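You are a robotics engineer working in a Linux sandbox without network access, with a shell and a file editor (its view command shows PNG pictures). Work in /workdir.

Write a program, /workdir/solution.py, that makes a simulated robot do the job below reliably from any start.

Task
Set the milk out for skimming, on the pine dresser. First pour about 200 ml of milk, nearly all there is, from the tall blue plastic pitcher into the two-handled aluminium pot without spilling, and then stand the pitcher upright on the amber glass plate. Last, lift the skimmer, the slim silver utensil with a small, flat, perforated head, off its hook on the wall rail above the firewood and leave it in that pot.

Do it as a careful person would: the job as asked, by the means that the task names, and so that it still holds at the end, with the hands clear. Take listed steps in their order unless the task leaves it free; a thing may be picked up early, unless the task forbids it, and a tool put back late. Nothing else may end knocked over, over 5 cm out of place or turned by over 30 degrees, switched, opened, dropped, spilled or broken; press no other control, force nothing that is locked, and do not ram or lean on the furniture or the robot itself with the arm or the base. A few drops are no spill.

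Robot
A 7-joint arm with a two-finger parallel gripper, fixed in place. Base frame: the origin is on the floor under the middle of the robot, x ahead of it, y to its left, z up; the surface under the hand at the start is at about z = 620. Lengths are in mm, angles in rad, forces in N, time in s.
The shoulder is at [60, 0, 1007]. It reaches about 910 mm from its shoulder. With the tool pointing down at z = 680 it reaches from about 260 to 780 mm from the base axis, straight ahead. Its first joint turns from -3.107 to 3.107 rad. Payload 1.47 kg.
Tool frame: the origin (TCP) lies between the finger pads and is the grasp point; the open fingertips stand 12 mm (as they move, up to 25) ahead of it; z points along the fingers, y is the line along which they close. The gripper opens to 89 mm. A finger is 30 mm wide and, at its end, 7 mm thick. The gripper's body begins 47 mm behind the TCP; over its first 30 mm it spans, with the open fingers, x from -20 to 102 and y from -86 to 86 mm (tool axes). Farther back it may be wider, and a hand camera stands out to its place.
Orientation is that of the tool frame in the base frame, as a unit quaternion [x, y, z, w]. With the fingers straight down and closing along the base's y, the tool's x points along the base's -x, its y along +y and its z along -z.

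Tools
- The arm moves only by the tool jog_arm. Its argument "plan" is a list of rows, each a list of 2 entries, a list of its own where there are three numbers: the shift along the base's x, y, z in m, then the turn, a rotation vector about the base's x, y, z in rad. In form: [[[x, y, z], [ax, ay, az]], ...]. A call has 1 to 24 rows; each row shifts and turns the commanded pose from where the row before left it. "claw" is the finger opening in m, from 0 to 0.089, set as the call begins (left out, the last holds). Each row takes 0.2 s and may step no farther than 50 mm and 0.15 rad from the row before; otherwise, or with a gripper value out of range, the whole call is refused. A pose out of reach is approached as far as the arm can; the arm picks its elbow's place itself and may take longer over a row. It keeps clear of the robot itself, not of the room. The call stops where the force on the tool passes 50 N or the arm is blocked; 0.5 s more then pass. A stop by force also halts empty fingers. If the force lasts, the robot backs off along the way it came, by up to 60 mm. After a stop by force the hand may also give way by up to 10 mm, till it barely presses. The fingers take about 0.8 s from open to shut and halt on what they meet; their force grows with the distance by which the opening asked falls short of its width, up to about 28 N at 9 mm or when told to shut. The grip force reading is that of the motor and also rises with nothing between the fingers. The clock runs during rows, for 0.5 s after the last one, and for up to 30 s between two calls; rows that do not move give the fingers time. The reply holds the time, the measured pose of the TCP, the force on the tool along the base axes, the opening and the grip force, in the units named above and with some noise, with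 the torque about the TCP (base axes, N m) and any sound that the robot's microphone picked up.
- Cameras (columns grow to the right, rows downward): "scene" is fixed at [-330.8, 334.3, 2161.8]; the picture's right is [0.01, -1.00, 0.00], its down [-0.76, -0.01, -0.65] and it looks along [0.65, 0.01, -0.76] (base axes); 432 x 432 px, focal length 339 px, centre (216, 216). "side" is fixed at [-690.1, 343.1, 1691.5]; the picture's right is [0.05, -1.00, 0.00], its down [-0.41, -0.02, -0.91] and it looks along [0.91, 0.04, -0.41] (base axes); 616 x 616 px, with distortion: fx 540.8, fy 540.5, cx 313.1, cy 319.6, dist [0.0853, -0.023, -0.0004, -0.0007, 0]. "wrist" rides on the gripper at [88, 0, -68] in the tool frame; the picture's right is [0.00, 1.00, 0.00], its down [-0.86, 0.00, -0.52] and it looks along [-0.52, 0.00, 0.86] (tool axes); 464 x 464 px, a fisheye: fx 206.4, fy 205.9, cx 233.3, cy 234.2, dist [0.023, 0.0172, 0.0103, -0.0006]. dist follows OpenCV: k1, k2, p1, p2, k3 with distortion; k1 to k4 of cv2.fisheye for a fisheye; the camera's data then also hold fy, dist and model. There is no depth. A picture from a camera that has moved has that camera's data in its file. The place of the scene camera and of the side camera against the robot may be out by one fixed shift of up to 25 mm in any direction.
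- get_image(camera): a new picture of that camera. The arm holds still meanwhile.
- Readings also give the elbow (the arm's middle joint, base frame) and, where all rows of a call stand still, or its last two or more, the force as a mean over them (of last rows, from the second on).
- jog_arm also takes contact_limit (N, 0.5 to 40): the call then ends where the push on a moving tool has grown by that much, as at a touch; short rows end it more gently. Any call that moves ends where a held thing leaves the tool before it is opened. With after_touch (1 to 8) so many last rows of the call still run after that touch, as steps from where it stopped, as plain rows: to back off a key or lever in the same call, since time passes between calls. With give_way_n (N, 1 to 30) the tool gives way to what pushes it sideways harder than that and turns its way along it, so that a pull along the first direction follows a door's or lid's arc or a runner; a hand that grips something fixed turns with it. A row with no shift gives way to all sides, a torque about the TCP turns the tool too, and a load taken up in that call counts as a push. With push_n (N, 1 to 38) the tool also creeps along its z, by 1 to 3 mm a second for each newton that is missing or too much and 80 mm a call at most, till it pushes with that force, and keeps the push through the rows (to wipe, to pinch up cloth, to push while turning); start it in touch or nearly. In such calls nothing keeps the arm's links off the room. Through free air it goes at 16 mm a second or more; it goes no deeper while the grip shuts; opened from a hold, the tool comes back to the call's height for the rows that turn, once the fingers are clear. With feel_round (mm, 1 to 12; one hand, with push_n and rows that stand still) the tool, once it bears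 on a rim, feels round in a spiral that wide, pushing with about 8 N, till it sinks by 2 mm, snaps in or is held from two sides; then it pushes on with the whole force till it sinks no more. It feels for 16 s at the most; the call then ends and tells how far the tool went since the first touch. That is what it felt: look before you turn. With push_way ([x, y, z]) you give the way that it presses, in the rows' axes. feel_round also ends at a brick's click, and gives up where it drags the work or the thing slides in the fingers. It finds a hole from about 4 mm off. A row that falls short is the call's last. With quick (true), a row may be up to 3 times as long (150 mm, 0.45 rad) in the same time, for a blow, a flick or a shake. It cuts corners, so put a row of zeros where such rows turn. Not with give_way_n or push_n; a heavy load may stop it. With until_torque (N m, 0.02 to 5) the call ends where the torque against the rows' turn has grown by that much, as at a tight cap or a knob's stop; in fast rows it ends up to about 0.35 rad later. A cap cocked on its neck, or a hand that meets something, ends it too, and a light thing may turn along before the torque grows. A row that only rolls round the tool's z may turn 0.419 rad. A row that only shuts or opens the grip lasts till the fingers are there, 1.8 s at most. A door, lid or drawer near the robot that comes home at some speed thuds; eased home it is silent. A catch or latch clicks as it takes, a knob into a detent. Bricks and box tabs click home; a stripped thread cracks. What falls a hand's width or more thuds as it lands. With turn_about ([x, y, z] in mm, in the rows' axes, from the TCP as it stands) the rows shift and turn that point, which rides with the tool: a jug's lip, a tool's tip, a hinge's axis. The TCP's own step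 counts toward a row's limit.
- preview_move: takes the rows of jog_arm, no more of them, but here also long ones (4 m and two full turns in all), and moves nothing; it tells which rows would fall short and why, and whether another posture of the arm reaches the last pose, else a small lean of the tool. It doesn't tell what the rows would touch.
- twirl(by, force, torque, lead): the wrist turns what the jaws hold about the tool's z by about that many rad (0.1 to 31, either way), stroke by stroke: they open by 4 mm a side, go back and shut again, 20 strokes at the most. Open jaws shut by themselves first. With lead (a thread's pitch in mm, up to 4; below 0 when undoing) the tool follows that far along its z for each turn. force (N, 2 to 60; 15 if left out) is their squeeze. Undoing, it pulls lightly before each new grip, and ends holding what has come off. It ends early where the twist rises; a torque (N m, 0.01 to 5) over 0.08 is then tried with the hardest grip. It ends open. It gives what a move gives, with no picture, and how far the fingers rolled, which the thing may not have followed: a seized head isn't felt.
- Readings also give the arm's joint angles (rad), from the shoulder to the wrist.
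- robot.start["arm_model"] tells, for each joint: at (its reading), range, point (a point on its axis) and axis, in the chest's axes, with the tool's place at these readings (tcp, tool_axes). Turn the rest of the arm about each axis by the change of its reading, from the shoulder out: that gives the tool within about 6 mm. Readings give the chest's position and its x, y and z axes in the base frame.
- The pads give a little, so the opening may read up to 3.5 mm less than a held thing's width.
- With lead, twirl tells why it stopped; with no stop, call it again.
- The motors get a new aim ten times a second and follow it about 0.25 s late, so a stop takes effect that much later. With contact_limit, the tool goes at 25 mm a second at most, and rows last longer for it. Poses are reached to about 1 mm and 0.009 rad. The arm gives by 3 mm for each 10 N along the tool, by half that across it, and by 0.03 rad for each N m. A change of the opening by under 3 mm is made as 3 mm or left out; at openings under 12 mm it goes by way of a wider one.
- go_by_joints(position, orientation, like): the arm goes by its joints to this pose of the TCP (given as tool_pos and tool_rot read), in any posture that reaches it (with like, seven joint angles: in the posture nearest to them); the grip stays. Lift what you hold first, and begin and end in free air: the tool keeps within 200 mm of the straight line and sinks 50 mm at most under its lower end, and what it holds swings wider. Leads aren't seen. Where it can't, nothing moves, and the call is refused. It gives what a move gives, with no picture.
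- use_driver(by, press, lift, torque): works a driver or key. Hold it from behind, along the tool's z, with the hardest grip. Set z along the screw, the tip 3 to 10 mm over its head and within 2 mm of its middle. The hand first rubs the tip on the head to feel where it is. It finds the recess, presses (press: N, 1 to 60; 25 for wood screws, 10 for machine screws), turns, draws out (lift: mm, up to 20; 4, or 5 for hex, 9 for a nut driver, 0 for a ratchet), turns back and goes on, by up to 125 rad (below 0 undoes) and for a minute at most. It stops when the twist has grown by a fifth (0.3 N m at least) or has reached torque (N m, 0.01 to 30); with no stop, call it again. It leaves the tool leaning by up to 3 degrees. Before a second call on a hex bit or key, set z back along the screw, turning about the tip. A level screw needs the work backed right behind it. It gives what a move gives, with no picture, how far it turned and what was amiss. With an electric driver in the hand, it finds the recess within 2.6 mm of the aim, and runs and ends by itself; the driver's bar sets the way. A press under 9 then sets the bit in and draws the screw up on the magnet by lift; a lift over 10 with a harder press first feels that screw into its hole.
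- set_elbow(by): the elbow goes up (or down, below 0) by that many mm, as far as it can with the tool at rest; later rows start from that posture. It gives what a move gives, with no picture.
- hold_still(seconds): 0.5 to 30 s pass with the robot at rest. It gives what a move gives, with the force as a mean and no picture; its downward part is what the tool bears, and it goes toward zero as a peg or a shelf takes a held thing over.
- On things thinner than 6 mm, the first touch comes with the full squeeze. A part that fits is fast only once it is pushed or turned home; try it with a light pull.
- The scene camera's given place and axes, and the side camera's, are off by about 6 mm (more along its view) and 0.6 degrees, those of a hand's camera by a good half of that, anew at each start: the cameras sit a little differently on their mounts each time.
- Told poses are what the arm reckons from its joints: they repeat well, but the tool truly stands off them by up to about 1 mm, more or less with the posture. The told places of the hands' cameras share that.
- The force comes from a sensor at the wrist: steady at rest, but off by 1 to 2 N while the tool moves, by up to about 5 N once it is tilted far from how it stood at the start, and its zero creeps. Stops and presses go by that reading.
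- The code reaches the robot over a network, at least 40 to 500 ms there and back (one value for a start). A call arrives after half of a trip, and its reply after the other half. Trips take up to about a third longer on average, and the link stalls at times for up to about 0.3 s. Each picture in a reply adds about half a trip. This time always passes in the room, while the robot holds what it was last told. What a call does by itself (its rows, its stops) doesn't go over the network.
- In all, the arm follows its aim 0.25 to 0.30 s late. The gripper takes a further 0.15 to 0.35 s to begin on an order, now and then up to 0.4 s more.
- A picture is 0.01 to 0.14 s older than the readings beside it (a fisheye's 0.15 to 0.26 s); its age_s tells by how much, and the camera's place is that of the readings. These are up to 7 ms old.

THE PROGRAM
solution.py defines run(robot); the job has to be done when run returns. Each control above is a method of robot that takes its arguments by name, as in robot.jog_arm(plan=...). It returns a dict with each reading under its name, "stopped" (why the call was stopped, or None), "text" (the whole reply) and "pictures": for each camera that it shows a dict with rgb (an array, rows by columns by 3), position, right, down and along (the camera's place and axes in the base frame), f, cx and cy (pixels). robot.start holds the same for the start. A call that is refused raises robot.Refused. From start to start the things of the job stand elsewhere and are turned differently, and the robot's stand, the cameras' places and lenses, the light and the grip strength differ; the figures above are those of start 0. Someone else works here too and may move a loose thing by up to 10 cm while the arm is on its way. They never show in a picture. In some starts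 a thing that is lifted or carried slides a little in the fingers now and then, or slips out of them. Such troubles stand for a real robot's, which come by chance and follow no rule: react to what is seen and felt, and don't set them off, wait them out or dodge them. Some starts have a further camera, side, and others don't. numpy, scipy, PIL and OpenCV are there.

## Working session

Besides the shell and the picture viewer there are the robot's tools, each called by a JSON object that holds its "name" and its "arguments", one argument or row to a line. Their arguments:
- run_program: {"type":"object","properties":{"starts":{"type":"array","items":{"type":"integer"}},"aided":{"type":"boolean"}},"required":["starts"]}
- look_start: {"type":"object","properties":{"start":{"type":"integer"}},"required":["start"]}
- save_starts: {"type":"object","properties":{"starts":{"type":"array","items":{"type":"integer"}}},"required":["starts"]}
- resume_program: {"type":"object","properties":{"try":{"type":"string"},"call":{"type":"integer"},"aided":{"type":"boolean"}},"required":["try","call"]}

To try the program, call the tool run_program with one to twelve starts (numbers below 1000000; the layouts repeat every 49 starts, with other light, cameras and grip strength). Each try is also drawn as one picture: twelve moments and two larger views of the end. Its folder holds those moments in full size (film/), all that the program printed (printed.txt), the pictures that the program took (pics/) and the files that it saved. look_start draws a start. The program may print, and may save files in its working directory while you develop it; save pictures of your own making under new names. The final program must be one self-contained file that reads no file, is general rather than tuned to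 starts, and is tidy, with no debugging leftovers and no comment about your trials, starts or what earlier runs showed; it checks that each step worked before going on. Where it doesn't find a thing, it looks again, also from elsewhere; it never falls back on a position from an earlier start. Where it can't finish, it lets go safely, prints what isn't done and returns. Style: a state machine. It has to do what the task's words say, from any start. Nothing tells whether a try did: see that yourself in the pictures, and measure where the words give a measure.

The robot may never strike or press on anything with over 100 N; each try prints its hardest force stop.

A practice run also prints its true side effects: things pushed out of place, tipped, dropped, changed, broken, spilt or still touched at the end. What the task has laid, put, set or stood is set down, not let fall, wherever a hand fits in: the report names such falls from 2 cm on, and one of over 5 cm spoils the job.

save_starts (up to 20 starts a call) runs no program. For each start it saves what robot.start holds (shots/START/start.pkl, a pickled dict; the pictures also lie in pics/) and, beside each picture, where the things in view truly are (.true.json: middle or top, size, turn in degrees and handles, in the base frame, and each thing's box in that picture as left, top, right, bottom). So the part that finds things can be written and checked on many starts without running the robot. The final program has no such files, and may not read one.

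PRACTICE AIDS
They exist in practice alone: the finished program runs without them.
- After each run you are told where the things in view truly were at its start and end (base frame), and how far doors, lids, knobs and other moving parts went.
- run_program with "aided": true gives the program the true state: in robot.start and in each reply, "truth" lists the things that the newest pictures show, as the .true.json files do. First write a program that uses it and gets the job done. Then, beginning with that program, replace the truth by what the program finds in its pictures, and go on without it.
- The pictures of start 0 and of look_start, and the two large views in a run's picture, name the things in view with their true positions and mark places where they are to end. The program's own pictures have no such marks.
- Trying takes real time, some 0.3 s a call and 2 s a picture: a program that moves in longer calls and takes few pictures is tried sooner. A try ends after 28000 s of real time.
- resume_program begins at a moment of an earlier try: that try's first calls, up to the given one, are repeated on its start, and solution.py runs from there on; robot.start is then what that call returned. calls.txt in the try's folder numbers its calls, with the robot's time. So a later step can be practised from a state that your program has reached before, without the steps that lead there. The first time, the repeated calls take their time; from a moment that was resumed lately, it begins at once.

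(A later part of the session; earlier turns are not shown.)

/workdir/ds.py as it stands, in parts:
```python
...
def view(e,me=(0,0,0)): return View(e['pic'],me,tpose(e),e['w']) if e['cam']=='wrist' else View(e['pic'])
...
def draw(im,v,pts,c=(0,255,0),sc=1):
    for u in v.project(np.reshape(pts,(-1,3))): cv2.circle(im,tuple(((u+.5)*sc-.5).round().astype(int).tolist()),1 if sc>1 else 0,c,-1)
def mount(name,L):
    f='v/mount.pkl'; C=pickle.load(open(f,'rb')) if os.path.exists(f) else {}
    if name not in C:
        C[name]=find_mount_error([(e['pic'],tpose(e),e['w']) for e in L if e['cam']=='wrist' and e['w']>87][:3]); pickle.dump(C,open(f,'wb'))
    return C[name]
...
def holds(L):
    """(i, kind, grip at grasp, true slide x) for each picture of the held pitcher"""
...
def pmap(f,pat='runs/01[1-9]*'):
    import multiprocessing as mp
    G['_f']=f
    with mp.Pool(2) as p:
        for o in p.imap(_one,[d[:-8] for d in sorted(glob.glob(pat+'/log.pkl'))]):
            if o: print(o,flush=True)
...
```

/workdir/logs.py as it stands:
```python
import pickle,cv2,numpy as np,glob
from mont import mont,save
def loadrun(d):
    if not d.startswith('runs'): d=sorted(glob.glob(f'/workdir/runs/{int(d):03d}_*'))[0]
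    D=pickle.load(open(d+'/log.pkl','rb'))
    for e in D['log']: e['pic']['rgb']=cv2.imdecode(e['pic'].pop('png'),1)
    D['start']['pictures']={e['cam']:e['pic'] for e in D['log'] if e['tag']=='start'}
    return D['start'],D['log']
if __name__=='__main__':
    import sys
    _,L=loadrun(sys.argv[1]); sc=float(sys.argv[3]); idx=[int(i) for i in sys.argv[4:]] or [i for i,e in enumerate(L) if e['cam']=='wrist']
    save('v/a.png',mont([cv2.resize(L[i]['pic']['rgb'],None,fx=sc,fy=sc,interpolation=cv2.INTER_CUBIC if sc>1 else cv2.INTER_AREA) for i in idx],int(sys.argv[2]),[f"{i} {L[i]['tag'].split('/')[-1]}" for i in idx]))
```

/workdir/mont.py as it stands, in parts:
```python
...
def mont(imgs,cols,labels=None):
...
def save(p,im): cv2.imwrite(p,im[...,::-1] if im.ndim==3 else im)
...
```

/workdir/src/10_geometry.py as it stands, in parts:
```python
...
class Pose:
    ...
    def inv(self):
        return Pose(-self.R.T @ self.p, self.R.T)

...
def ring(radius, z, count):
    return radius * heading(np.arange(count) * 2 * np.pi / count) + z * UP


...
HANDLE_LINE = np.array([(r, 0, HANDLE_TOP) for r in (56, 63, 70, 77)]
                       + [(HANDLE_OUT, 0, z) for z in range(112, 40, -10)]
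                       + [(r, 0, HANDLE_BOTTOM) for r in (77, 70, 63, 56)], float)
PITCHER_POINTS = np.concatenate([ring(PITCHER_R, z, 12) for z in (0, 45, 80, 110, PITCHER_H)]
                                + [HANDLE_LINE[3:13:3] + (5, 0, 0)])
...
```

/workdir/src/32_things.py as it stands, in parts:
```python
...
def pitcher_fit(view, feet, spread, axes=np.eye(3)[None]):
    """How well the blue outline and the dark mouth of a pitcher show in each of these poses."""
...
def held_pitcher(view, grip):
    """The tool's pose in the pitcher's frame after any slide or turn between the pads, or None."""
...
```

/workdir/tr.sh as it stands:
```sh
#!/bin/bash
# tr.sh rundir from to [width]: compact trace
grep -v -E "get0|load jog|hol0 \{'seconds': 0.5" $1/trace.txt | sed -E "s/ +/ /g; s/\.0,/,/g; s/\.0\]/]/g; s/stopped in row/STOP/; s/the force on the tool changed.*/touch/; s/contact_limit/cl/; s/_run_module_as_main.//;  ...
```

{"name": "run_program", "arguments": {
  "starts": [120,160,167,171,173,175,195,149,186,178,181,183],
  "aided": true
}}

```text
start 120: the program ran to its end; ended at 406 s after 255 calls; force stops 0; side effects: none; picture: runs/018_start120/film.png
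truly, at the start (base frame, mm): water pitcher middle [698.0, 259.0, 935.0], turned -131.0 degrees; milk boiler middle [522.0, 47.0, 930.0], turned -36.0 degrees; amber plate middle [822.0, 86.0, 877.0], turned 140.0 degrees; skimmer middle [315.0, -570.0, 1453.0], turned -135.0 degrees; enamel mug middle [726.0, -114.0, 1239.0], turned -135.0 degrees
truly, at the end (base frame, mm): water pitcher middle [811.0, 99.0, 939.0], turned 150.0 degrees; milk boiler middle [522.0, 46.0, 930.0], turned -36.0 degrees; amber plate middle [822.0, 86.0, 877.0], turned 140.0 degrees; skimmer middle [550.0, 102.0, 992.0], turned -24.0 degrees; enamel mug middle [726.0, -114.0, 1239.0], turned -135.0 degrees; enamel mug middle [843.0, 3.0, 1239.0], turned -136.0 degrees; preserve jar middle [724.0, -117.0, 1575.0], turned -137.0 degrees; preserve jar middle [804.0, -35.0, 1550.0], turned -141.0 degrees
truly, parts that move: dresser top drawer slides from 0 (shut) to 304 (open) mm: 0 at the start, 0 to 0 on the way, 0 at the end
the pitcher has slid in the fingers by up to 15 mm
of 218 ml, 199 are poured by the tilt and 204 by weight
the pitcher has slid in the fingers by up to 42 mm
stand_on_plate: no clear way to the plate
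the pitcher has slid in the fingers by up to 46 mm
stand_on_plate: the pitcher is about to slip out
the pitcher has slid in the fingers by up to 41 mm
the pitcher has slid in the fingers by up to 11 mm
the pitcher has slid in the fingers by up to 11 mm
the pitcher has slid in the fingers by up to 18 mm
the skimmer has slid in the fingers by up to 17 mm
done (about 202 ml poured)
calls 255 pics 69 cpu 51 t 405.6

start 160: the program ran to its end; ended at 253 s after 149 calls; force stops 0; side effects: none; picture: runs/018_start160/film.png
truly, at the start (base frame, mm): water pitcher middle [661.0, 136.0, 935.0], turned -50.0 degrees; milk boiler middle [604.0, -124.0, 930.0], turned 132.0 degrees; amber plate middle [853.0, -47.0, 877.0], turned 45.0 degrees; skimmer middle [244.0, -711.0, 1453.0], turned -135.0 degrees; enamel mug middle [655.0, -255.0, 1239.0], turned -135.0 degrees; enamel mug middle [772.0, -138.0, 1239.0], turned -136.0 degrees
truly, at the end (base frame, mm): water pitcher middle [601.0, 74.0, 935.0], turned -105.0 degrees; milk boiler middle [604.0, -124.0, 930.0], turned 132.0 degrees; amber plate middle [853.0, -47.0, 877.0], turned 45.0 degrees; skimmer middle [244.0, -711.0, 1453.0], turned -135.0 degrees; open tin of beeswax middle [853.0, 235.0, 876.0], turned 45.0 degrees; felt polishing pad middle [930.0, 157.0, 876.0]; dresser top drawer middle [867.0, 265.0, 729.0], slid to 0.0 (shut 0.0, open 304.0); enamel mug middle [772.0, -138.0, 1239.0], turned -136.0 degrees; enamel mug middle [892.0, -21.0, 1239.0], turned -135.0 degrees; scrubbing brush middle [1051.0, 52.0, 882.0], turned 55.0 degrees; enamel mug middle [655.0, -255.0, 1239.0], turned -135.0 degrees
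truly, parts that move: dresser top drawer slides from 0 (shut) to 304 (open) mm: 0 at the start, 0 to 0 on the way, 0 at the end
take_by_rim: the pitcher is not seen where it was
of 217 ml, 199 are poured by the tilt and 201 by weight
the pitcher has slid in the fingers by up to 73 mm
set_aside: the pitcher is about to slip out
put_down: the pitcher has found nothing to rest on
put_down: the pitcher has found nothing to rest on
put_down: the pitcher has found nothing to rest on
put_down: the pitcher has found nothing to rest on
put_down: the pitcher has found nothing to rest on
put_down: the pitcher has found nothing to rest on
put_down: the pitcher has found nothing to rest on
not done: stand the pitcher on the plate; leave the skimmer in the pot (about 200 ml poured)
calls 149 pics 35 cpu 28 t 253.3

start 167: the program ran to its end; ended at 332 s after 175 calls; force stops 0; side effects: none; picture: runs/018_start167/film.png
truly, at the start (base frame, mm): water pitcher middle [680.0, 84.0, 935.0], turned 168.0 degrees; milk boiler middle [545.0, -95.0, 930.0], turned -28.0 degrees; amber plate middle [855.0, -49.0, 877.0], turned 45.0 degrees; skimmer middle [244.0, -711.0, 1453.0], turned -135.0 degrees; enamel mug middle [655.0, -255.0, 1239.0], turned -135.0 degrees; enamel mug middle [772.0, -138.0, 1239.0], turned -136.0 degrees
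truly, at the end (base frame, mm): water pitcher middle [838.0, -38.0, 939.0], turned 151.0 degrees; milk boiler middle [545.0, -96.0, 930.0], turned -28.0 degrees; amber plate middle [855.0, -49.0, 877.0], turned 45.0 degrees; skimmer middle [589.0, -53.0, 992.0], turned -43.0 degrees; enamel mug middle [655.0, -255.0, 1239.0], turned -135.0 degrees; enamel mug middle [772.0, -138.0, 1239.0], turned -136.0 degrees; preserve jar middle [733.0, -177.0, 1550.0], turned -141.0 degrees; preserve jar middle [653.0, -258.0, 1575.0], turned -137.0 degrees; enamel mug middle [892.0, -21.0, 1239.0], turned -135.0 degrees; preserve jar middle [817.0, -93.0, 1550.0], turned -147.0 degrees
of 225 ml, 201 are poured by the tilt and 206 by weight
the skimmer has slid in the fingers by up to 15 mm
done (about 203 ml poured)
calls 175 pics 47 cpu 34 t 331.8

start 171: the program ran to its end; ended at 418 s after 251 calls; force stops 0; side effects: none; picture: runs/018_start171/film.png
truly, at the start (base frame, mm): water pitcher middle [643.0, 127.0, 935.0], turned -160.0 degrees; milk boiler middle [565.0, -56.0, 930.0], turned -43.0 degrees; amber plate middle [861.0, -36.0, 877.0], turned 144.0 degrees; skimmer middle [244.0, -711.0, 1453.0], turned -135.0 degrees; enamel mug middle [655.0, -255.0, 1239.0], turned -135.0 degrees; enamel mug middle [772.0, -138.0, 1239.0], turned -136.0 degrees
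truly, at the end (base frame, mm): water pitcher middle [842.0, -22.0, 939.0], turned 149.0 degrees; milk boiler middle [565.0, -56.0, 930.0], turned -43.0 degrees; amber plate middle [861.0, -36.0, 877.0], turned 144.0 degrees; skimmer middle [610.0, -14.0, 993.0], turned -46.0 degrees; enamel mug middle [655.0, -255.0, 1239.0], turned -135.0 degrees; enamel mug middle [772.0, -138.0, 1239.0], turned -136.0 degrees; enamel mug middle [892.0, -21.0, 1239.0], turned -135.0 degrees; preserve jar middle [733.0, -177.0, 1550.0], turned -141.0 degrees; preserve jar middle [653.0, -258.0, 1575.0], turned -137.0 degrees; preserve jar middle [817.0, -93.0, 1550.0], turned -147.0 degrees
truly, parts that move: dresser top drawer slides from 0 (shut) to 304 (open) mm: 0 at the start, 0 to 0 on the way, 0 at the end
the pitcher has slid in the fingers by up to 16 mm
of 220 ml, 193 are poured by the tilt and 194 by weight
take_by_handle: the pitcher is not seen where it was
the pitcher has slid in the fingers by up to 41 mm
stand_on_plate: no clear way to the plate
the skimmer has slid in the fingers by up to 13 mm
done (about 194 ml poured)
calls 251 pics 65 cpu 47 t 417.4

start 173: the program ran to its end; ended at 362 s after 216 calls; force stops 0; side effects: none; picture: runs/018_start173/film.png
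truly, at the start (base frame, mm): water pitcher middle [670.0, 167.0, 935.0], turned 19.0 degrees; milk boiler middle [523.0, -110.0, 930.0], turned -157.0 degrees; amber plate middle [802.0, 4.0, 877.0], turned 45.0 degrees; skimmer middle [244.0, -711.0, 1453.0], turned -135.0 degrees; enamel mug middle [655.0, -255.0, 1239.0], turned -135.0 degrees; enamel mug middle [772.0, -138.0, 1239.0], turned -136.0 degrees
truly, at the end (base frame, mm): water pitcher middle [785.0, 19.0, 939.0], turned 136.0 degrees; milk boiler middle [523.0, -110.0, 930.0], turned -157.0 degrees; amber plate middle [802.0, 4.0, 877.0], turned 45.0 degrees; skimmer middle [568.0, -68.0, 992.0], turned -50.0 degrees; enamel mug middle [655.0, -255.0, 1239.0], turned -135.0 degrees; enamel mug middle [772.0, -138.0, 1239.0], turned -136.0 degrees; preserve jar middle [733.0, -177.0, 1550.0], turned -141.0 degrees; preserve jar middle [653.0, -258.0, 1575.0], turned -137.0 degrees; enamel mug middle [892.0, -21.0, 1239.0], turned -135.0 degrees; preserve jar middle [817.0, -93.0, 1550.0], turned -147.0 degrees
truly, parts that move: dresser top drawer slides from 0 (shut) to 304 (open) mm: 0 at the start, 0 to 0 on the way, 0 at the end
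of 222 ml, 184 are poured by the tilt and 173 by weight
of 222 ml, 205 are poured by the tilt and 190 by weight
done (about 197 ml poured)
calls 216 pics 56 cpu 37 t 361.8

start 175: the program ran to its end; ended at 355 s after 216 calls; force stops 0; side effects: none; picture: runs/018_start175/film.png
truly, at the start (base frame, mm): water pitcher middle [670.0, 148.0, 935.0], turned -40.0 degrees; milk boiler middle [525.0, -41.0, 930.0], turned 43.0 degrees; amber plate middle [790.0, -87.0, 877.0], turned -55.0 degrees; skimmer middle [244.0, -711.0, 1453.0], turned -135.0 degrees; enamel mug middle [655.0, -255.0, 1239.0], turned -135.0 degrees; enamel mug middle [772.0, -138.0, 1239.0], turned -136.0 degrees
truly, at the end (base frame, mm): water pitcher middle [780.0, -70.0, 939.0], turned 120.0 degrees; milk boiler middle [525.0, -41.0, 930.0], turned 43.0 degrees; amber plate middle [790.0, -87.0, 877.0], turned -55.0 degrees; skimmer middle [556.0, 11.0, 992.0], turned -31.0 degrees; enamel mug middle [655.0, -255.0, 1239.0], turned -135.0 degrees; enamel mug middle [772.0, -138.0, 1239.0], turned -136.0 degrees; preserve jar middle [733.0, -177.0, 1550.0], turned -141.0 degrees; enamel mug middle [892.0, -21.0, 1239.0], turned -135.0 degrees; preserve jar middle [653.0, -258.0, 1575.0], turned -137.0 degrees; preserve jar middle [817.0, -93.0, 1550.0], turned -147.0 degrees
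truly, parts that move: dresser top drawer slides from 0 (shut) to 304 (open) mm: 0 at the start, 0 to 0 on the way, 0 at the end
of 221 ml, 199 are poured by the tilt and 188 by weight
done (about 193 ml poured)
calls 216 pics 61 cpu 38 t 354.9

start 195: the program ran to its end; ended at 665 s after 333 calls; force stops 0; side effects: skimmer is still touched; picture: runs/018_start195/film.png
truly, at the start (base frame, mm): water pitcher middle [19.0, 517.0, 935.0], turned -119.0 degrees; milk boiler middle [214.0, 395.0, 930.0], turned 136.0 degrees; amber plate middle [120.0, 756.0, 877.0], turned 122.0 degrees; skimmer middle [817.0, 138.0, 1453.0], turned -45.0 degrees
truly, at the end (base frame, mm): water pitcher middle [116.0, 740.0, 939.0], turned -105.0 degrees; milk boiler middle [214.0, 395.0, 930.0], turned 136.0 degrees; amber plate middle [120.0, 756.0, 877.0], turned 123.0 degrees; skimmer middle [691.0, 10.0, 792.0], turned -56.0 degrees; bare cob middle [709.0, 8.0, 632.0], turned -46.0 degrees; bare cob middle [750.0, 51.0, 632.0], turned -44.0 degrees; bare cob middle [670.0, -30.0, 632.0], turned -44.0 degrees; bare cob middle [785.0, 86.0, 632.0], turned -44.0 degrees; bare cob middle [626.0, -66.0, 632.0], turned -45.0 degrees; bare cob middle [826.0, 130.0, 632.0], turned -46.0 degrees; firewood billet middle [516.0, 182.0, 645.0], turned -45.0 degrees; firewood billet middle [573.0, 241.0, 645.0], turned -45.0 degrees; firewood billet middle [457.0, 125.0, 645.0], turned -45.0 degrees; firewood billet middle [634.0, 300.0, 645.0], turned -44.0 degrees; lighter trigger middle [357.0, 39.0, 645.0], slid to -0.0 (shut 0.0, open 4.0); long gas lighter middle [378.0, 18.0, 631.0], turned -45.0 degrees
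truly, parts that move: dresser top drawer slides from 0 (shut) to 304 (open) mm: 0 at the start, 0 to 0 on the way, 0 at the end; lighter trigger slides from 0 (shut) to 4 (open) mm: -0 at the start, -0 to -0 on the way, -0 at the end
of 219 ml, 200 are poured by the tilt and 190 by weight
the pitcher has slid in the fingers by up to 25 mm
the pitcher has slid in the fingers by up to 21 mm
the pitcher has slid in the fingers by up to 18 mm
the pitcher has slid in the fingers by up to 18 mm
the pitcher has slid in the fingers by up to 19 mm
the pitcher has slid in the fingers by up to 32 mm
stand_on_plate: no clear way to the plate
the skimmer has slid in the fingers by up to 18 mm
bring_skimmer: the skimmer has missed its hook
bring_skimmer: the skimmer has missed its hook
bring_skimmer: the skimmer has missed its hook
bring_skimmer: the skimmer has missed its hook
bring_skimmer: the skimmer has missed its hook
bring_skimmer: the skimmer has missed its hook
bring_skimmer: the skimmer has missed its hook
bring_skimmer: the skimmer has missed its hook
not done: leave the skimmer in the pot (about 195 ml poured)
calls 333 pics 89 cpu 76 t 664.8

start 149: the program ran to its end; ended at 375 s after 202 calls; force stops 0; side effects: none; picture: runs/018_start149/film.png
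truly, at the start (base frame, mm): water pitcher middle [399.0, 608.0, 935.0], turned -179.0 degrees; milk boiler middle [548.0, 252.0, 930.0], turned 58.0 degrees; amber plate middle [649.0, 531.0, 877.0], turned 98.0 degrees; skimmer middle [726.0, -380.0, 1453.0], turned -90.0 degrees
truly, at the end (base frame, mm): water pitcher middle [626.0, 525.0, 939.0], turned -165.0 degrees; milk boiler middle [548.0, 252.0, 930.0], turned 58.0 degrees; amber plate middle [649.0, 531.0, 877.0], turned 98.0 degrees; skimmer middle [515.0, 305.0, 993.0], turned 34.0 degrees; enamel mug middle [694.0, 233.0, 1239.0], turned -90.0 degrees; enamel mug middle [694.0, 398.0, 1239.0], turned -91.0 degrees; preserve jar middle [693.0, 343.0, 1550.0], turned -96.0 degrees; preserve jar middle [694.0, 229.0, 1575.0], turned -92.0 degrees; enamel mug middle [696.0, 565.0, 1239.0], turned -90.0 degrees; preserve jar middle [694.0, 462.0, 1550.0], turned -102.0 degrees
truly, parts that move: dresser top drawer slides from 0 (shut) to 304 (open) mm: 0 at the start, 0 to 0 on the way, 0 at the end
of 218 ml, 190 are poured by the tilt and 192 by weight
the pitcher has slid in the fingers by up to 13 mm
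the pitcher has slid in the fingers by up to 19 mm
the pitcher has slid in the fingers by up to 15 mm
the pitcher has slid in the fingers by up to 14 mm
the pitcher has slid in the fingers by up to 14 mm
done (about 191 ml poured)
calls 202 pics 56 cpu 55 t 374.1

start 186: the program ran to its end; ended at 309 s after 186 calls; force stops 0; side effects: none; picture: runs/018_start186/film.png
truly, at the start (base frame, mm): water pitcher middle [666.0, 133.0, 935.0], turned -64.0 degrees; milk boiler middle [530.0, -197.0, 930.0], turned -13.0 degrees; amber plate middle [817.0, -31.0, 877.0], turned 45.0 degrees; skimmer middle [209.0, -747.0, 1453.0], turned -135.0 degrees; enamel mug middle [737.0, -173.0, 1239.0], turned -136.0 degrees; enamel mug middle [620.0, -291.0, 1239.0], turned -135.0 degrees; enamel mug middle [856.0, -57.0, 1239.0], turned -135.0 degrees
truly, at the end (base frame, mm): water pitcher middle [800.0, -25.0, 939.0], turned 165.0 degrees; milk boiler middle [530.0, -196.0, 930.0], turned -13.0 degrees; amber plate middle [817.0, -31.0, 877.0], turned 45.0 degrees; skimmer middle [540.0, -134.0, 995.0], turned 171.0 degrees; enamel mug middle [620.0, -291.0, 1239.0], turned -135.0 degrees; enamel mug middle [737.0, -173.0, 1239.0], turned -136.0 degrees; preserve jar middle [698.0, -212.0, 1550.0], turned -141.0 degrees; preserve jar middle [618.0, -294.0, 1575.0], turned -137.0 degrees; enamel mug middle [856.0, -57.0, 1239.0], turned -135.0 degrees; preserve jar middle [782.0, -128.0, 1550.0], turned -147.0 degrees
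truly, parts that move: dresser top drawer slides from 0 (shut) to 304 (open) mm: 0 at the start, 0 to 0 on the way, 0 at the end
of 216 ml, 196 are poured by the tilt and 206 by weight
done (about 201 ml poured)
calls 186 pics 51 cpu 46 t 309.1

start 178: the program ran to its end; ended at 294 s after 180 calls; force stops 0; side effects: none; picture: runs/018_start178/film.png
truly, at the start (base frame, mm): water pitcher middle [631.0, 126.0, 935.0], turned 134.0 degrees; milk boiler middle [475.0, -89.0, 930.0], turned -70.0 degrees; amber plate middle [829.0, -34.0, 877.0], turned 32.0 degrees; skimmer middle [244.0, -711.0, 1453.0], turned -135.0 degrees; enamel mug middle [655.0, -255.0, 1239.0], turned -135.0 degrees; enamel mug middle [772.0, -138.0, 1239.0], turned -136.0 degrees
truly, at the end (base frame, mm): water pitcher middle [814.0, -22.0, 939.0], turned 135.0 degrees; milk boiler middle [475.0, -89.0, 930.0], turned -70.0 degrees; amber plate middle [829.0, -34.0, 877.0], turned 32.0 degrees; skimmer middle [510.0, -37.0, 992.0], turned -27.0 degrees; enamel mug middle [655.0, -255.0, 1239.0], turned -135.0 degrees; enamel mug middle [772.0, -138.0, 1239.0], turned -136.0 degrees; preserve jar middle [653.0, -258.0, 1575.0], turned -137.0 degrees; preserve jar middle [733.0, -177.0, 1550.0], turned -141.0 degrees
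truly, parts that move: dresser top drawer slides from 0 (shut) to 304 (open) mm: 0 at the start, 0 to 0 on the way, 0 at the end
of 212 ml, 200 are poured by the tilt and 219 by weight
done (about 209 ml poured)
calls 180 pics 49 cpu 34 t 293.5

start 181: the program ran to its end; ended at 301 s after 186 calls; force stops 0; side effects: none; picture: runs/018_start181/film.png
truly, at the start (base frame, mm): water pitcher middle [682.0, 196.0, 935.0], turned 107.0 degrees; milk boiler middle [511.0, -6.0, 930.0], turned -161.0 degrees; amber plate middle [795.0, -102.0, 877.0], turned -62.0 degrees; skimmer middle [244.0, -711.0, 1453.0], turned -135.0 degrees; enamel mug middle [655.0, -255.0, 1239.0], turned -135.0 degrees; enamel mug middle [772.0, -138.0, 1239.0], turned -136.0 degrees
truly, at the end (base frame, mm): water pitcher middle [787.0, -87.0, 939.0], turned 120.0 degrees; milk boiler middle [511.0, -6.0, 930.0], turned -161.0 degrees; amber plate middle [795.0, -102.0, 877.0], turned -62.0 degrees; skimmer middle [545.0, 45.0, 992.0], turned -27.0 degrees; enamel mug middle [655.0, -255.0, 1239.0], turned -135.0 degrees; enamel mug middle [772.0, -138.0, 1239.0], turned -136.0 degrees; preserve jar middle [733.0, -177.0, 1550.0], turned -141.0 degrees; enamel mug middle [892.0, -21.0, 1239.0], turned -135.0 degrees; preserve jar middle [653.0, -258.0, 1575.0], turned -137.0 degrees
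truly, parts that move: dresser top drawer slides from 0 (shut) to 304 (open) mm: 0 at the start, 0 to 0 on the way, 0 at the end
of 217 ml, 200 are poured by the tilt and 214 by weight
done (about 207 ml poured)
calls 186 pics 51 cpu 36 t 300.6

start 183: the program ran to its end; ended at 496 s after 248 calls; force stops 0; side effects: none; picture: runs/018_start183/film.png
truly, at the start (base frame, mm): water pitcher middle [639.0, 167.0, 935.0], turned -29.0 degrees; milk boiler middle [440.0, -88.0, 930.0], turned -54.0 degrees; amber plate middle [812.0, -30.0, 877.0], turned -45.0 degrees; skimmer middle [209.0, -747.0, 1453.0], turned -135.0 degrees; enamel mug middle [737.0, -173.0, 1239.0], turned -136.0 degrees; enamel mug middle [620.0, -291.0, 1239.0], turned -135.0 degrees
truly, at the end (base frame, mm): water pitcher middle [805.0, -12.0, 939.0], turned 120.0 degrees; milk boiler middle [440.0, -88.0, 930.0], turned -54.0 degrees; amber plate middle [812.0, -30.0, 877.0], turned -45.0 degrees; skimmer middle [470.0, -33.0, 992.0], turned -34.0 degrees; enamel mug middle [620.0, -291.0, 1239.0], turned -135.0 degrees; enamel mug middle [737.0, -173.0, 1239.0], turned -136.0 degrees; preserve jar middle [698.0, -212.0, 1550.0], turned -141.0 degrees; preserve jar middle [618.0, -294.0, 1575.0], turned -137.0 degrees
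truly, parts that move: dresser top drawer slides from 0 (shut) to 304 (open) mm: 0 at the start, 0 to 0 on the way, 0 at the end
the pitcher has slid in the fingers by up to 13 mm
of 217 ml, 198 are poured by the tilt and 193 by weight
the pitcher has slid in the fingers by up to 12 mm
set_aside: the pitcher is about to slip out
done (about 196 ml poured)
calls 248 pics 70 cpu 68 t 494.9
```

```bash
cd /workdir; ./tr.sh runs/018_start160 18 135 170 | grep -v "truth milk\|truth amber" | head -90
```

```text
18 t36 take_by_rim/sight_pitcher jog2 {'claw': 0.089} p[ 616. 142. 1200.] w88.8 g0.0 F[0.9, -0.1, 0.2] 
21 t40 release/set_opening jog6 {'claw': 0.04} p[ 616. 142. 1201.] w39.6 g0.0 F[0.75, -0.07, 0.44] 
22 t44 recover jog6 {'cl': 8} p[ 580. 133. 1260.] w39.6 g0.1 F[0.8, -0.3, 0.5] 
23 t47 survey jog10 {'claw': 0.089} p[ 515. 112. 1200.] w88.8 g0.1 F[0.9, -0.2, 0.4] 
26 t50 survey jog7 {'claw': 0.089} p[ 480. -37. 1199.] w88.3 g0.0 F[0.9, -0.1, 0.8] 
29 t58 take_by_rim/sight_pitcher jog10 {'claw': 0.089} p[ 640. 148. 1146.] w88.8 g0.1 F[1.3, -0.1, 0.6] 
32 t63 take_by_rim/take_pitcher jog7 {'claw': 0.05} p[ 642. 197. 1047.] w49.6 g0.0 F[0, -0.1, 0] 
35 t68 take_pitcher/grasp jog7 {'cl': 6} p[642. 198. 977.] w49.6 g0.0 F[0.1, 0, 0.2] 
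36 t71 grasp/set_opening jog6 {'claw': 0.0} p[642. 198. 977.] w7.2 g28.1 F[0.12, -0.27, 0.16] 
37 t72 bring_to_pot/carry jog2 p[ 642. 197. 1017.] w7.2 g28.1 F[0.2, -0.1, -3.8] 
 pit [662, 137, 974] yaw -49.0 tilt 1 z [903, 1045]
40 t75 bring_to_pot/carry jog4 p[ 673. 133. 1017.] w7.2 g27.7 F[-0.1, 0.2, -3.1] 
 pit [704, 78, 974] yaw -39.0 tilt 1 z [903, 1045]
43 t78 bring_to_pot/carry jog4 p[ 705. 69. 1017.] w7.2 g27.9 F[-0.1, 0, -3.2] 
 pit [744, 18, 974] yaw -30.0 tilt 0 z [904, 1045]
48 t82 bring_to_pot/tip jog6 p[ 694. 58. 1044.] w7.2 g27.7 F[0.3, -0.1, -3.4] 
 pit [743, 18, 1002] yaw -31.0 tilt 20 z [913, 1090]
51 t86 bring_to_pot/tip jog6 p[ 671. 33. 1072.] w7.2 g28.0 F[1.4, -0.2, -3.1] 
 pit [730, 4, 1034] yaw -33.0 tilt 40 z [938, 1129]
54 t89 bring_to_pot/tip jog4 p[ 6.360e+02 -1.000e+00 1.089e+03] w7.2 g27.5 F[1.5, 0.1, -3.4] 
 pit [701, -25, 1058] yaw -36.0 tilt 55 z [964, 1152]
 pit [702, -24, 1061] yaw -36.0 tilt 55 z [967, 1155]
 pit [702, -24, 1058] yaw -36.0 tilt 55 z [964, 1152]
 pit [702, -25, 1061] yaw -36.0 tilt 55 z [967, 1156]
 pit [702, -24, 1057] yaw -36.0 tilt 55 z [963, 1151]
 pit [702, -25, 1062] yaw -36.0 tilt 55 z [967, 1156]
 pit [701, -25, 1058] yaw -36.0 tilt 55 z [963, 1152]
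 pit [701, -24, 1062] yaw -36.0 tilt 55 z [967, 1156]
 pit [701, -24, 1058] yaw -36.0 tilt 55 z [963, 1152]
 pit [702, -24, 1062] yaw -36.0 tilt 55 z [967, 1156]
 pit [702, -25, 1058] yaw -36.0 tilt 55 z [963, 1152]
 pit [702, -25, 1062] yaw -36.0 tilt 55 z [967, 1156]
 pit [702, -25, 1058] yaw -36.0 tilt 55 z [963, 1152]
 pit [702, -24, 1062] yaw -36.0 tilt 55 z [968, 1156]
 pit [702, -24, 1058] yaw -36.0 tilt 55 z [964, 1152]
 pit [701, -25, 1061] yaw -36.0 tilt 55 z [967, 1155]
 pit [702, -25, 1057] yaw -36.0 tilt 55 z [963, 1151]
77 t118 pour/tip jog3 p[ 619. -16. 1097.] w7.2 g27.7 F[1.5, 0.1, -3.1] 
 pit [688, -36, 1071] yaw -38.0 tilt 65 z [982, 1161]
78 t124 pour/tip jog24 p[ 608. -29. 1097.] w7.2 g28.3 F[1.7, 0, -2.1] 
 pit [681, -46, 1080] yaw -42.0 tilt 79 z [1002, 1158]
79 t127 pour/tip jog15 p[ 599. -39. 1094.] w7.2 g27.7 F[2, -0.1, -1.3] 
 pit [673, -55, 1084] yaw -45.0 tilt 88 z [1015, 1152]
80 t132 pour hol0 {'seconds': 4.0} p[ 599. -39. 1093.] w7.2 g27.3 F[2.11, -0.04, -1] 
81 t134 pour/tip jog9 p[ 6.370e+02 -1.000e+00 1.089e+03] w7.2 g27.8 F[1.5, -0.4, -1.5] 
 pit [703, -24, 1059] yaw -37.0 tilt 56 z [965, 1153]
 pit [702, -24, 1063] yaw -37.0 tilt 56 z [969, 1156]
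 pit [702, -24, 1059] yaw -37.0 tilt 56 z [966, 1153]
 pit [702, -24, 1063] yaw -37.0 tilt 56 z [969, 1157]
 pit [702, -24, 1059] yaw -37.0 tilt 56 z [965, 1152]
 pit [702, -24, 1063] yaw -37.0 tilt 56 z [969, 1157]
 pit [702, -24, 1059] yaw -37.0 tilt 56 z [965, 1153]
 pit [702, -24, 1063] yaw -37.0 tilt 56 z [969, 1156]
 pit [702, -24, 1059] yaw -37.0 tilt 56 z [966, 1153]
 pit [702, -24, 1063] yaw -37.0 tilt 56 z [969, 1157]
 pit [702, -24, 1059] yaw -37.0 tilt 56 z [965, 1153]
 pit [702, -23, 1063] yaw -37.0 tilt 56 z [969, 1157]
 pit [702, -24, 1059] yaw -37.0 tilt 56 z [965, 1152]
 pit [702, -24, 1063] yaw -37.0 tilt 56 z [970, 1157]
 pit [702, -24, 1059] yaw -37.0 tilt 56 z [966, 1153]
 pit [702, -24, 1063] yaw -37.0 tilt 56 z [969, 1157]
 pit [702, -24, 1060] yaw -37.0 tilt 56 z [966, 1154]
100 t164 set_aside/tip jog14 p[ 706. 68. 1017.] w6.0 g27.4 F[0, -0.2, -1.5] 
 pit [744, 17, 974] yaw -35.0 tilt 1 z [903, 1046]
103 t168 set_aside/carry jog3 p[ 657. 111. 1016.] w6.0 g27.4 F[0.2, -0.3, -0.9] 
 pit [695, 59, 974] yaw -35.0 tilt 1 z [903, 1045]
106 t171 set_aside/carry jog3 p[ 610. 153. 1018.] w6.0 g27.2 F[0.2, -0.4, -1.4] 
 pit [647, 101, 974] yaw -35.0 tilt 1 z [903, 1045]
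109 t174 set_aside/carry jog3 p[ 615. 143. 1017.] w6.0 g27.7 F[0.3, -0.1, -1.2] 
 pit [632, 82, 974] yaw -56.0 tilt 1 z [903, 1045]
112 t176 set_aside/carry jog4 p[ 620. 134. 1017.] w6.0 g28.1 F[0.1, -0.3, -1.5] 
 pit [614, 70, 974] yaw -77.0 tilt 1 z [903, 1045]
115 t180 set_aside/carry jog4 p[ 624. 124. 1017.] w6.0 g27.8 F[0.2, -0.1, -1.3] 
 pit [596, 66, 974] yaw -97.0 tilt 0 z [903, 1045]
118 t182 set_aside/carry jog3 p[ 628. 115. 1017.] w6.0 g27.6 F[0.3, -0.3, -1] 
 pit [582, 70, 974] yaw -118.0 tilt 1 z [903, 1045]
121 t185 set_aside/carry jog3 p[ 634. 105. 1017.] w6.0 g27.4 F[0.3, -0.1, -1.3] 
 pit [575, 79, 975] yaw -138.0 tilt 0 z [905, 1045]
124 t189 put_down jog5 p[ 620. 150. 1060.] w6.0 g27.2 F[0.3, -0.1, -0.9] 
 pit [564, 113, 1021] yaw -140.0 tilt 17 z [933, 1110]
125 t190 set_down/lower jog1 p[ 620. 151. 1056.] w6.0 g27.4 F[0.4, -0.1, -0.4] 
 pit [564, 115, 1018] yaw -140.0 tilt 18 z [929, 1107]
126 t194 set_down/lower jog20 {'cl': 2.5} p[ 620. 151. 1007.] w6.0 g27.3 F[0.2, -0.1, -0.5] 
 pit [564, 114, 968] yaw -140.0 tilt 18 z [879, 1056]
127 t197 put_down jog6 p[ 620. 151. 1060.] w6.0 g27.0 F[0.3, -0.24, -0.3] 
 pit [565, 114, 1022] yaw -140.0 tilt 18 z [933, 1111]
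128 t198 set_down/lower jog1 p[ 621. 151. 1056.] w6.0 g27.0 F[0.5, -0.3, -0.7] 
 pit [565, 115, 1018] yaw -140.0 tilt 17 z [929, 1106]
129 t202 set_down/lower jog20 {'cl': 2.5} p[ 621. 152. 1007.] w6.0 g27.7 F[0.4, 0, -0.4] 
 pit [565, 115, 968] yaw -140.0 tilt 18 z [879, 1057]
```

```bash
cd /workdir; cat > t7.py <<'E'
from ds import *
def f(n,L,me):
    out=[]
    for i,kind,grip,x,P in holds(L):
        e=L[i]; v=view(e,me); true=P.inv()@v.tool
        g=held_pitcher(v,true)
        err=np.linalg.norm(g.inv()(PITCHER_POINTS)-true.inv()(PITCHER_POINTS),axis=1).max() if g else 99
        out.append(f"{i}{kind[0]}:{x[0]:.0f},{x[1]:.0f},{x[2]:.0f}"+(f"!{err:.0f}" if err>9 else ''))
    return ' '.join(out)
pmap(f,'runs/018*')
E
time python t7.py
```

```text
018/120 11r:-6,-9,6!20 12r:-2,-6,-1 13r:-2,-5,-1 14r:-2,-5,-1 15r:-2,-5,-1 16r:-2,-5,-1 19r:3,-2,-8 20r:-0,-2,-5 21r:-3,-1,-3 22r:-3,-1,-3 25r:-3,-2,-3 26r:-0,-2,-5 27r:-1,-2,-5 28r:-5,-7,-1!13 29r:-5,-7,-1!12 32h:26,-24,3!13 37h:28,-30,0 42h:28,-27,1 43h:28,-27,1 44h:28,-28,1 45h:27,-27,1 46h:16,-24,9!11 47h:16,-24,9!14 48h:28,-27,1 49h:29,-27,1 50h:27,-27,1 51h:26,-28,6 52h:21,-27,9 53h:22,-26,9 54h:22,-26,9
018/149 11r:-2,0,1 12r:-1,-1,0 13r:-1,-1,-1 14r:-1,-0,-1 17r:-2,-0,0 18r:-2,-0,-0 19r:-2,-0,0 20r:-2,-0,0 23r:-1,-1,0 24r:-2,-0,1 25r:-1,-0,0 26r:-2,0,1 27r:-2,-0,1 30h:-0,-1,-0 31h:0,-1,0 32h:0,-1,-1 33h:1,-1,-0 34h:0,-1,-0 35h:0,-1,0 36h:0,-0,0 37h:1,-1,-0 38h:1,-1,-1 39h:1,-1,-0 40h:1,-1,-0 41h:1,-1,-0
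018/160 15r:-1,-0,-1 16r:-0,-1,-1 17r:0,0,-1 20r:-1,0,0 21r:-1,0,0 22r:-1,-0,0 23r:-1,-0,0 26r:-2,-0,0 27r:-2,-1,-0 28r:-1,-0,-0 29r:-2,-2,-0 30r:-2,-1,0 31r:-2,-1,-0 32r:-2,-1,-0 33r:-2,-1,0 34r:-3,-1,1
018/167 11r:-0,0,0 12r:-1,1,0 15r:-0,1,-0 16r:-0,0,-0 17r:0,1,-0 18r:-0,1,-0 21r:-1,1,0 22r:2,0,1 23r:1,0,1 26h:1,1,-0 27h:0,1,-0 28h:1,1,-0!10 29h:-0,1,0 30h:0,1,-0 31h:1,1,-0 32h:1,1,-0
018/171 11r:-1,-6,-0 12r:-2,-6,0 15r:-2,-6,0 16r:-3,-6,1 17r:-2,-5,1 18r:-5,-6,6 19r:-5,-5,5 22r:-4,-4,5 23r:-5,-5,6 24r:-5,-5,7 25r:-5,-5,7 28r:-5,-4,8 29r:-5,-4,8 30r:-6,-4,8 37h:26,-18,4 42h:0,0,0 43h:1,1,0 44h:1,0,1 45h:1,0,0 46h:0,1,3!16 47h:0,-0,3 48h:-0,1,3 49h:-0,1,3
018/173 11r:1,1,-0 12r:1,-1,0 13r:1,-0,-1 16r:0,0,1 17r:2,-0,1 18r:2,-0,1 19r:1,-1,2 22r:0,1,4 23r:0,1,4 26r:0,0,4 27r:-1,1,5 28r:-0,2,4 29r:-0,1,4 30r:-0,1,5 31r:-0,1,4 32r:-1,2,5 35h:1,-1,-0 36h:0,-1,0 37h:0,0,1 38h:1,-1,0 39h:1,-0,0 40h:1,-0,-0 41h:1,-0,-0
018/175 11r:-2,-1,-1 12r:-2,-2,-0 13r:-3,-1,-0 16r:-2,-2,-0 17r:-1,-2,-0 18r:-1,-3,-0 19r:-1,-3,-0 22r:-1,-2,-0 23r:-2,-2,0 24r:-3,-1,-0 25r:-2,-1,0 26r:-2,-0,0 27r:-2,-1,-0 28r:-2,-2,0 29r:-2,-1,-0 30r:-1,-1,-0 31r:-1,-2,0 32r:-1,-3,0 33r:-2,-2,0 34r:-1,-2,0 37h:1,1,-1 38h:-0,0,-0 39h:1,1,-0 40h:1,1,-1 41h:1,0,-0 42h:1,0,-0 43h:1,1,-0 44h:1,1,-1 45h:1,1,-1
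018/178 11r:1,0,-0 12r:2,-1,-0 15r:-6,-3,9!13 16r:-3,-2,5 17r:-1,-3,3 18r:-1,-2,3 21r:-1,-2,4 22r:1,-1,2 23r:1,-1,1 26h:0,-0,-0 27h:0,0,-0 28h:-1,1,-0 29h:-0,1,-0 30h:1,0,-1 31h:1,0,-1 32h:-0,0,-0 33h:0,-0,-0 34h:0,-0,-0
018/181 11r:0,-1,1 12r:0,-1,-0 13r:1,-0,-1 16r:1,-1,-1 17r:1,-1,-0 18r:-0,-0,0 19r:0,-1,-0 22r:1,-1,-1 23r:0,-0,0 24r:0,0,1 25r:0,-0,0 28h:0,-0,-0 29h:0,-0,-0 30h:0,-0,-0 31h:0,-0,-0 32h:2,-1,-1 33h:0,-1,0 34h:0,-0,-0 35h:1,-0,-0 36h:1,-0,-0
018/183 11r:-2,2,-0 12r:-2,1,-1 13r:-2,1,0 16r:-2,-2,1 17r:-4,-2,1 18r:-6,-6,3 19r:-2,-5,1 22r:-3,-5,3 23r:-5,-10,3 24r:-6,-11,3 25r:-6,-11,3 28r:-6,-17,3 29r:-3,-20,2 30r:-3,-20,2 31r:-2,-19,2 32r:-3,-20,2 38r:-2,0,-1 39r:-2,-0,-0 40r:-2,-0,-0 41r:-2,-0,-0 42r:-2,0,-0!93 43r:-2,0,-0 46h:0,0,0 47h:0,1,0 48h:1,1,0 49h:0,1,-0 50h:-0,1,0!9 51h:1,1,-0 52h:0,1,-0 53h:0,1,-0 54h:0,1,-0
018/186 11r:-1,0,-0 12r:-3,-1,-0 13r:-2,0,0 14r:-2,1,-1 17r:-3,1,0 18r:-3,1,0 19r:-4,1,0 20r:-3,1,0 23r:-3,1,2 24r:-2,0,2 25r:-2,1,0 26r:-3,0,2 27r:-2,0,1 30h:1,-0,-0 31h:-0,0,0 32h:1,1,0 33h:1,-0,-0 34h:1,-0,-0 35h:-0,0,0 36h:-0,0,0
018/195 11r:-0,-2,1 12r:0,-1,1 13r:1,-1,1 14r:1,-2,1 15r:1,-2,0 18r:1,-1,-1 19r:1,-1,0 20r:0,-1,0 21r:0,-1,0 24r:1,-1,-0 25r:1,-1,0 26r:0,-1,1 27r:1,-1,0 28r:1,-1,0 29r:1,-1,1 30r:1,-1,1 31r:-0,-2,0 32r:-0,-1,1 35h:0,1,-0 36h:1,-0,-0!26 37h:1,1,-0 38h:1,-0,-0 39h:0,-0,-0 40h:1,1,-0 41h:1,1,0 42h:1,0,-0!24 43h:1,1,-0!24 44h:1,0,0!23 45h:1,0,-0!23 46h:0,1,0 47h:1,0,0!25 52h:1,0,-0 53h:0,1,0 54h:1,1,-0 55h:0,1,-0 56h:0,0,-0 57h:0,0,0 58h:0,0,0
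real	1m3.993s
user	1m50.394s
sys	0m3.897s
```

```bash
cd /workdir; cat > t8.py <<'E'
from ds import *
ims=[]
for run,idx in [('160',[33,34]),('183',[42]),('195',[36,42,47]),('149',[33,36])]:
    s,L=loadrun('runs/018_start'+run); me=mount('018/'+run,L); H={h[0]:h for h in holds(L)}
    for i in idx:
        _,kind,grip,x,P=H[i]; e=L[i]; v=view(e,me); g=held_pitcher(v,grip)
        im=cv2.resize(e['pic']['rgb'],None,fx=1,fy=1).copy()
        pts=np.vstack([ring(52,0,40),ring(52,140,40),HANDLE_LINE])
        draw(im,v,P(pts),(0,255,0)); Q=v.tool@g.inv(); draw(im,v,Q(pts),(255,0,0))
        print(run,i,pitcher_fit(v,P.p[None],1.5,P.R[None]),pitcher_fit(v,Q.p[None],1.5,Q.R[None]),'%.2f %.2f'%(pitcher_fit(v,P.p[None],1.5,P.R[None])[0],pitcher_fit(v,Q.p[None],1.5,Q.R[None])[0]),(grip.inv()@g).p)
        ims.append(im)
save(mont(ims,4),'v/a.png')
E
cat mont.py | head -20; python t8.py
```

```text
import pickle,sys,numpy as np,cv2
def mont(imgs,cols,labels=None):
    h=max(i.shape[0] for i in imgs);w=max(i.shape[1] for i in imgs)
    rows=(len(imgs)+cols-1)//cols
    M=np.zeros((rows*h,cols*w,3),np.uint8)
    for k,i in enumerate(imgs):
        i=np.ascontiguousarray(i)
        if i.ndim==2: i=np.dstack([i]*3)
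        if labels: cv2.putText(i,str(labels[k]),(4,16),0,0.55,(255,255,0),2)
        M[k//cols*h:k//cols*h+i.shape[0],k%cols*w:k%cols*w+i.shape[1]]=i
    return M
def save(p,im): cv2.imwrite(p,im[...,::-1] if im.ndim==3 else im)
def load(s): return pickle.load(open(f'/workdir/shots/{s}/start.pkl','rb'))
if __name__=='__main__':
    cam=sys.argv[1]; ss=[int(x) for x in sys.argv[3:]]
    save(f'v/m_{cam}.png',mont([load(s)['pictures'][cam]['rgb'].copy() for s in ss],int(sys.argv[2]),ss))
160 33 [0.2] [0.3] 0.17 0.32 [ 0.5 -0.  -3.5]
160 34 [0.2] [0.3] 0.21 0.29 [-36.4  -0.  -43.9]
183 42 [0.2] [0.3] 0.20 0.32 [-26.1   0.  -44. ]
195 36 [0.2] [0.3] 0.18 0.32 [-0.   0.  13.6]
195 42 [0.1] [0.3] 0.09 0.31 [-0.5  0.  13.5]
195 47 [0.1] [0.4] 0.12 0.39 [-0.2 -0.  -2.2]
149 33 [-0.1] [0.3] -0.07 0.32 [-0.6  0.   4.5]
149 36 [-0.] [0.3] -0.04 0.33 [  4.1   0.  -10.1]Traceback (most recent call last):
  File "/workdir/t8.py", line 12, in <module>
    save(mont(ims,4),'v/a.png')
    ~~~~^^^^^^^^^^^^^^^^^^^^^^^
  File "/workdir/mont.py", line 12, in save
    def save(p,im): cv2.imwrite(p,im[...,::-1] if im.ndim==3 else im)
                                                  ^^^^^^^
AttributeError: 'str' object has no attribute 'ndim'
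```

```bash
cd /workdir; sed -i "s#save(mont(ims,4),'v/a.png')#save('v/a.png',mont(ims,4))#" t8.py; python t8.py >/dev/null
```

```text
(no output)
```

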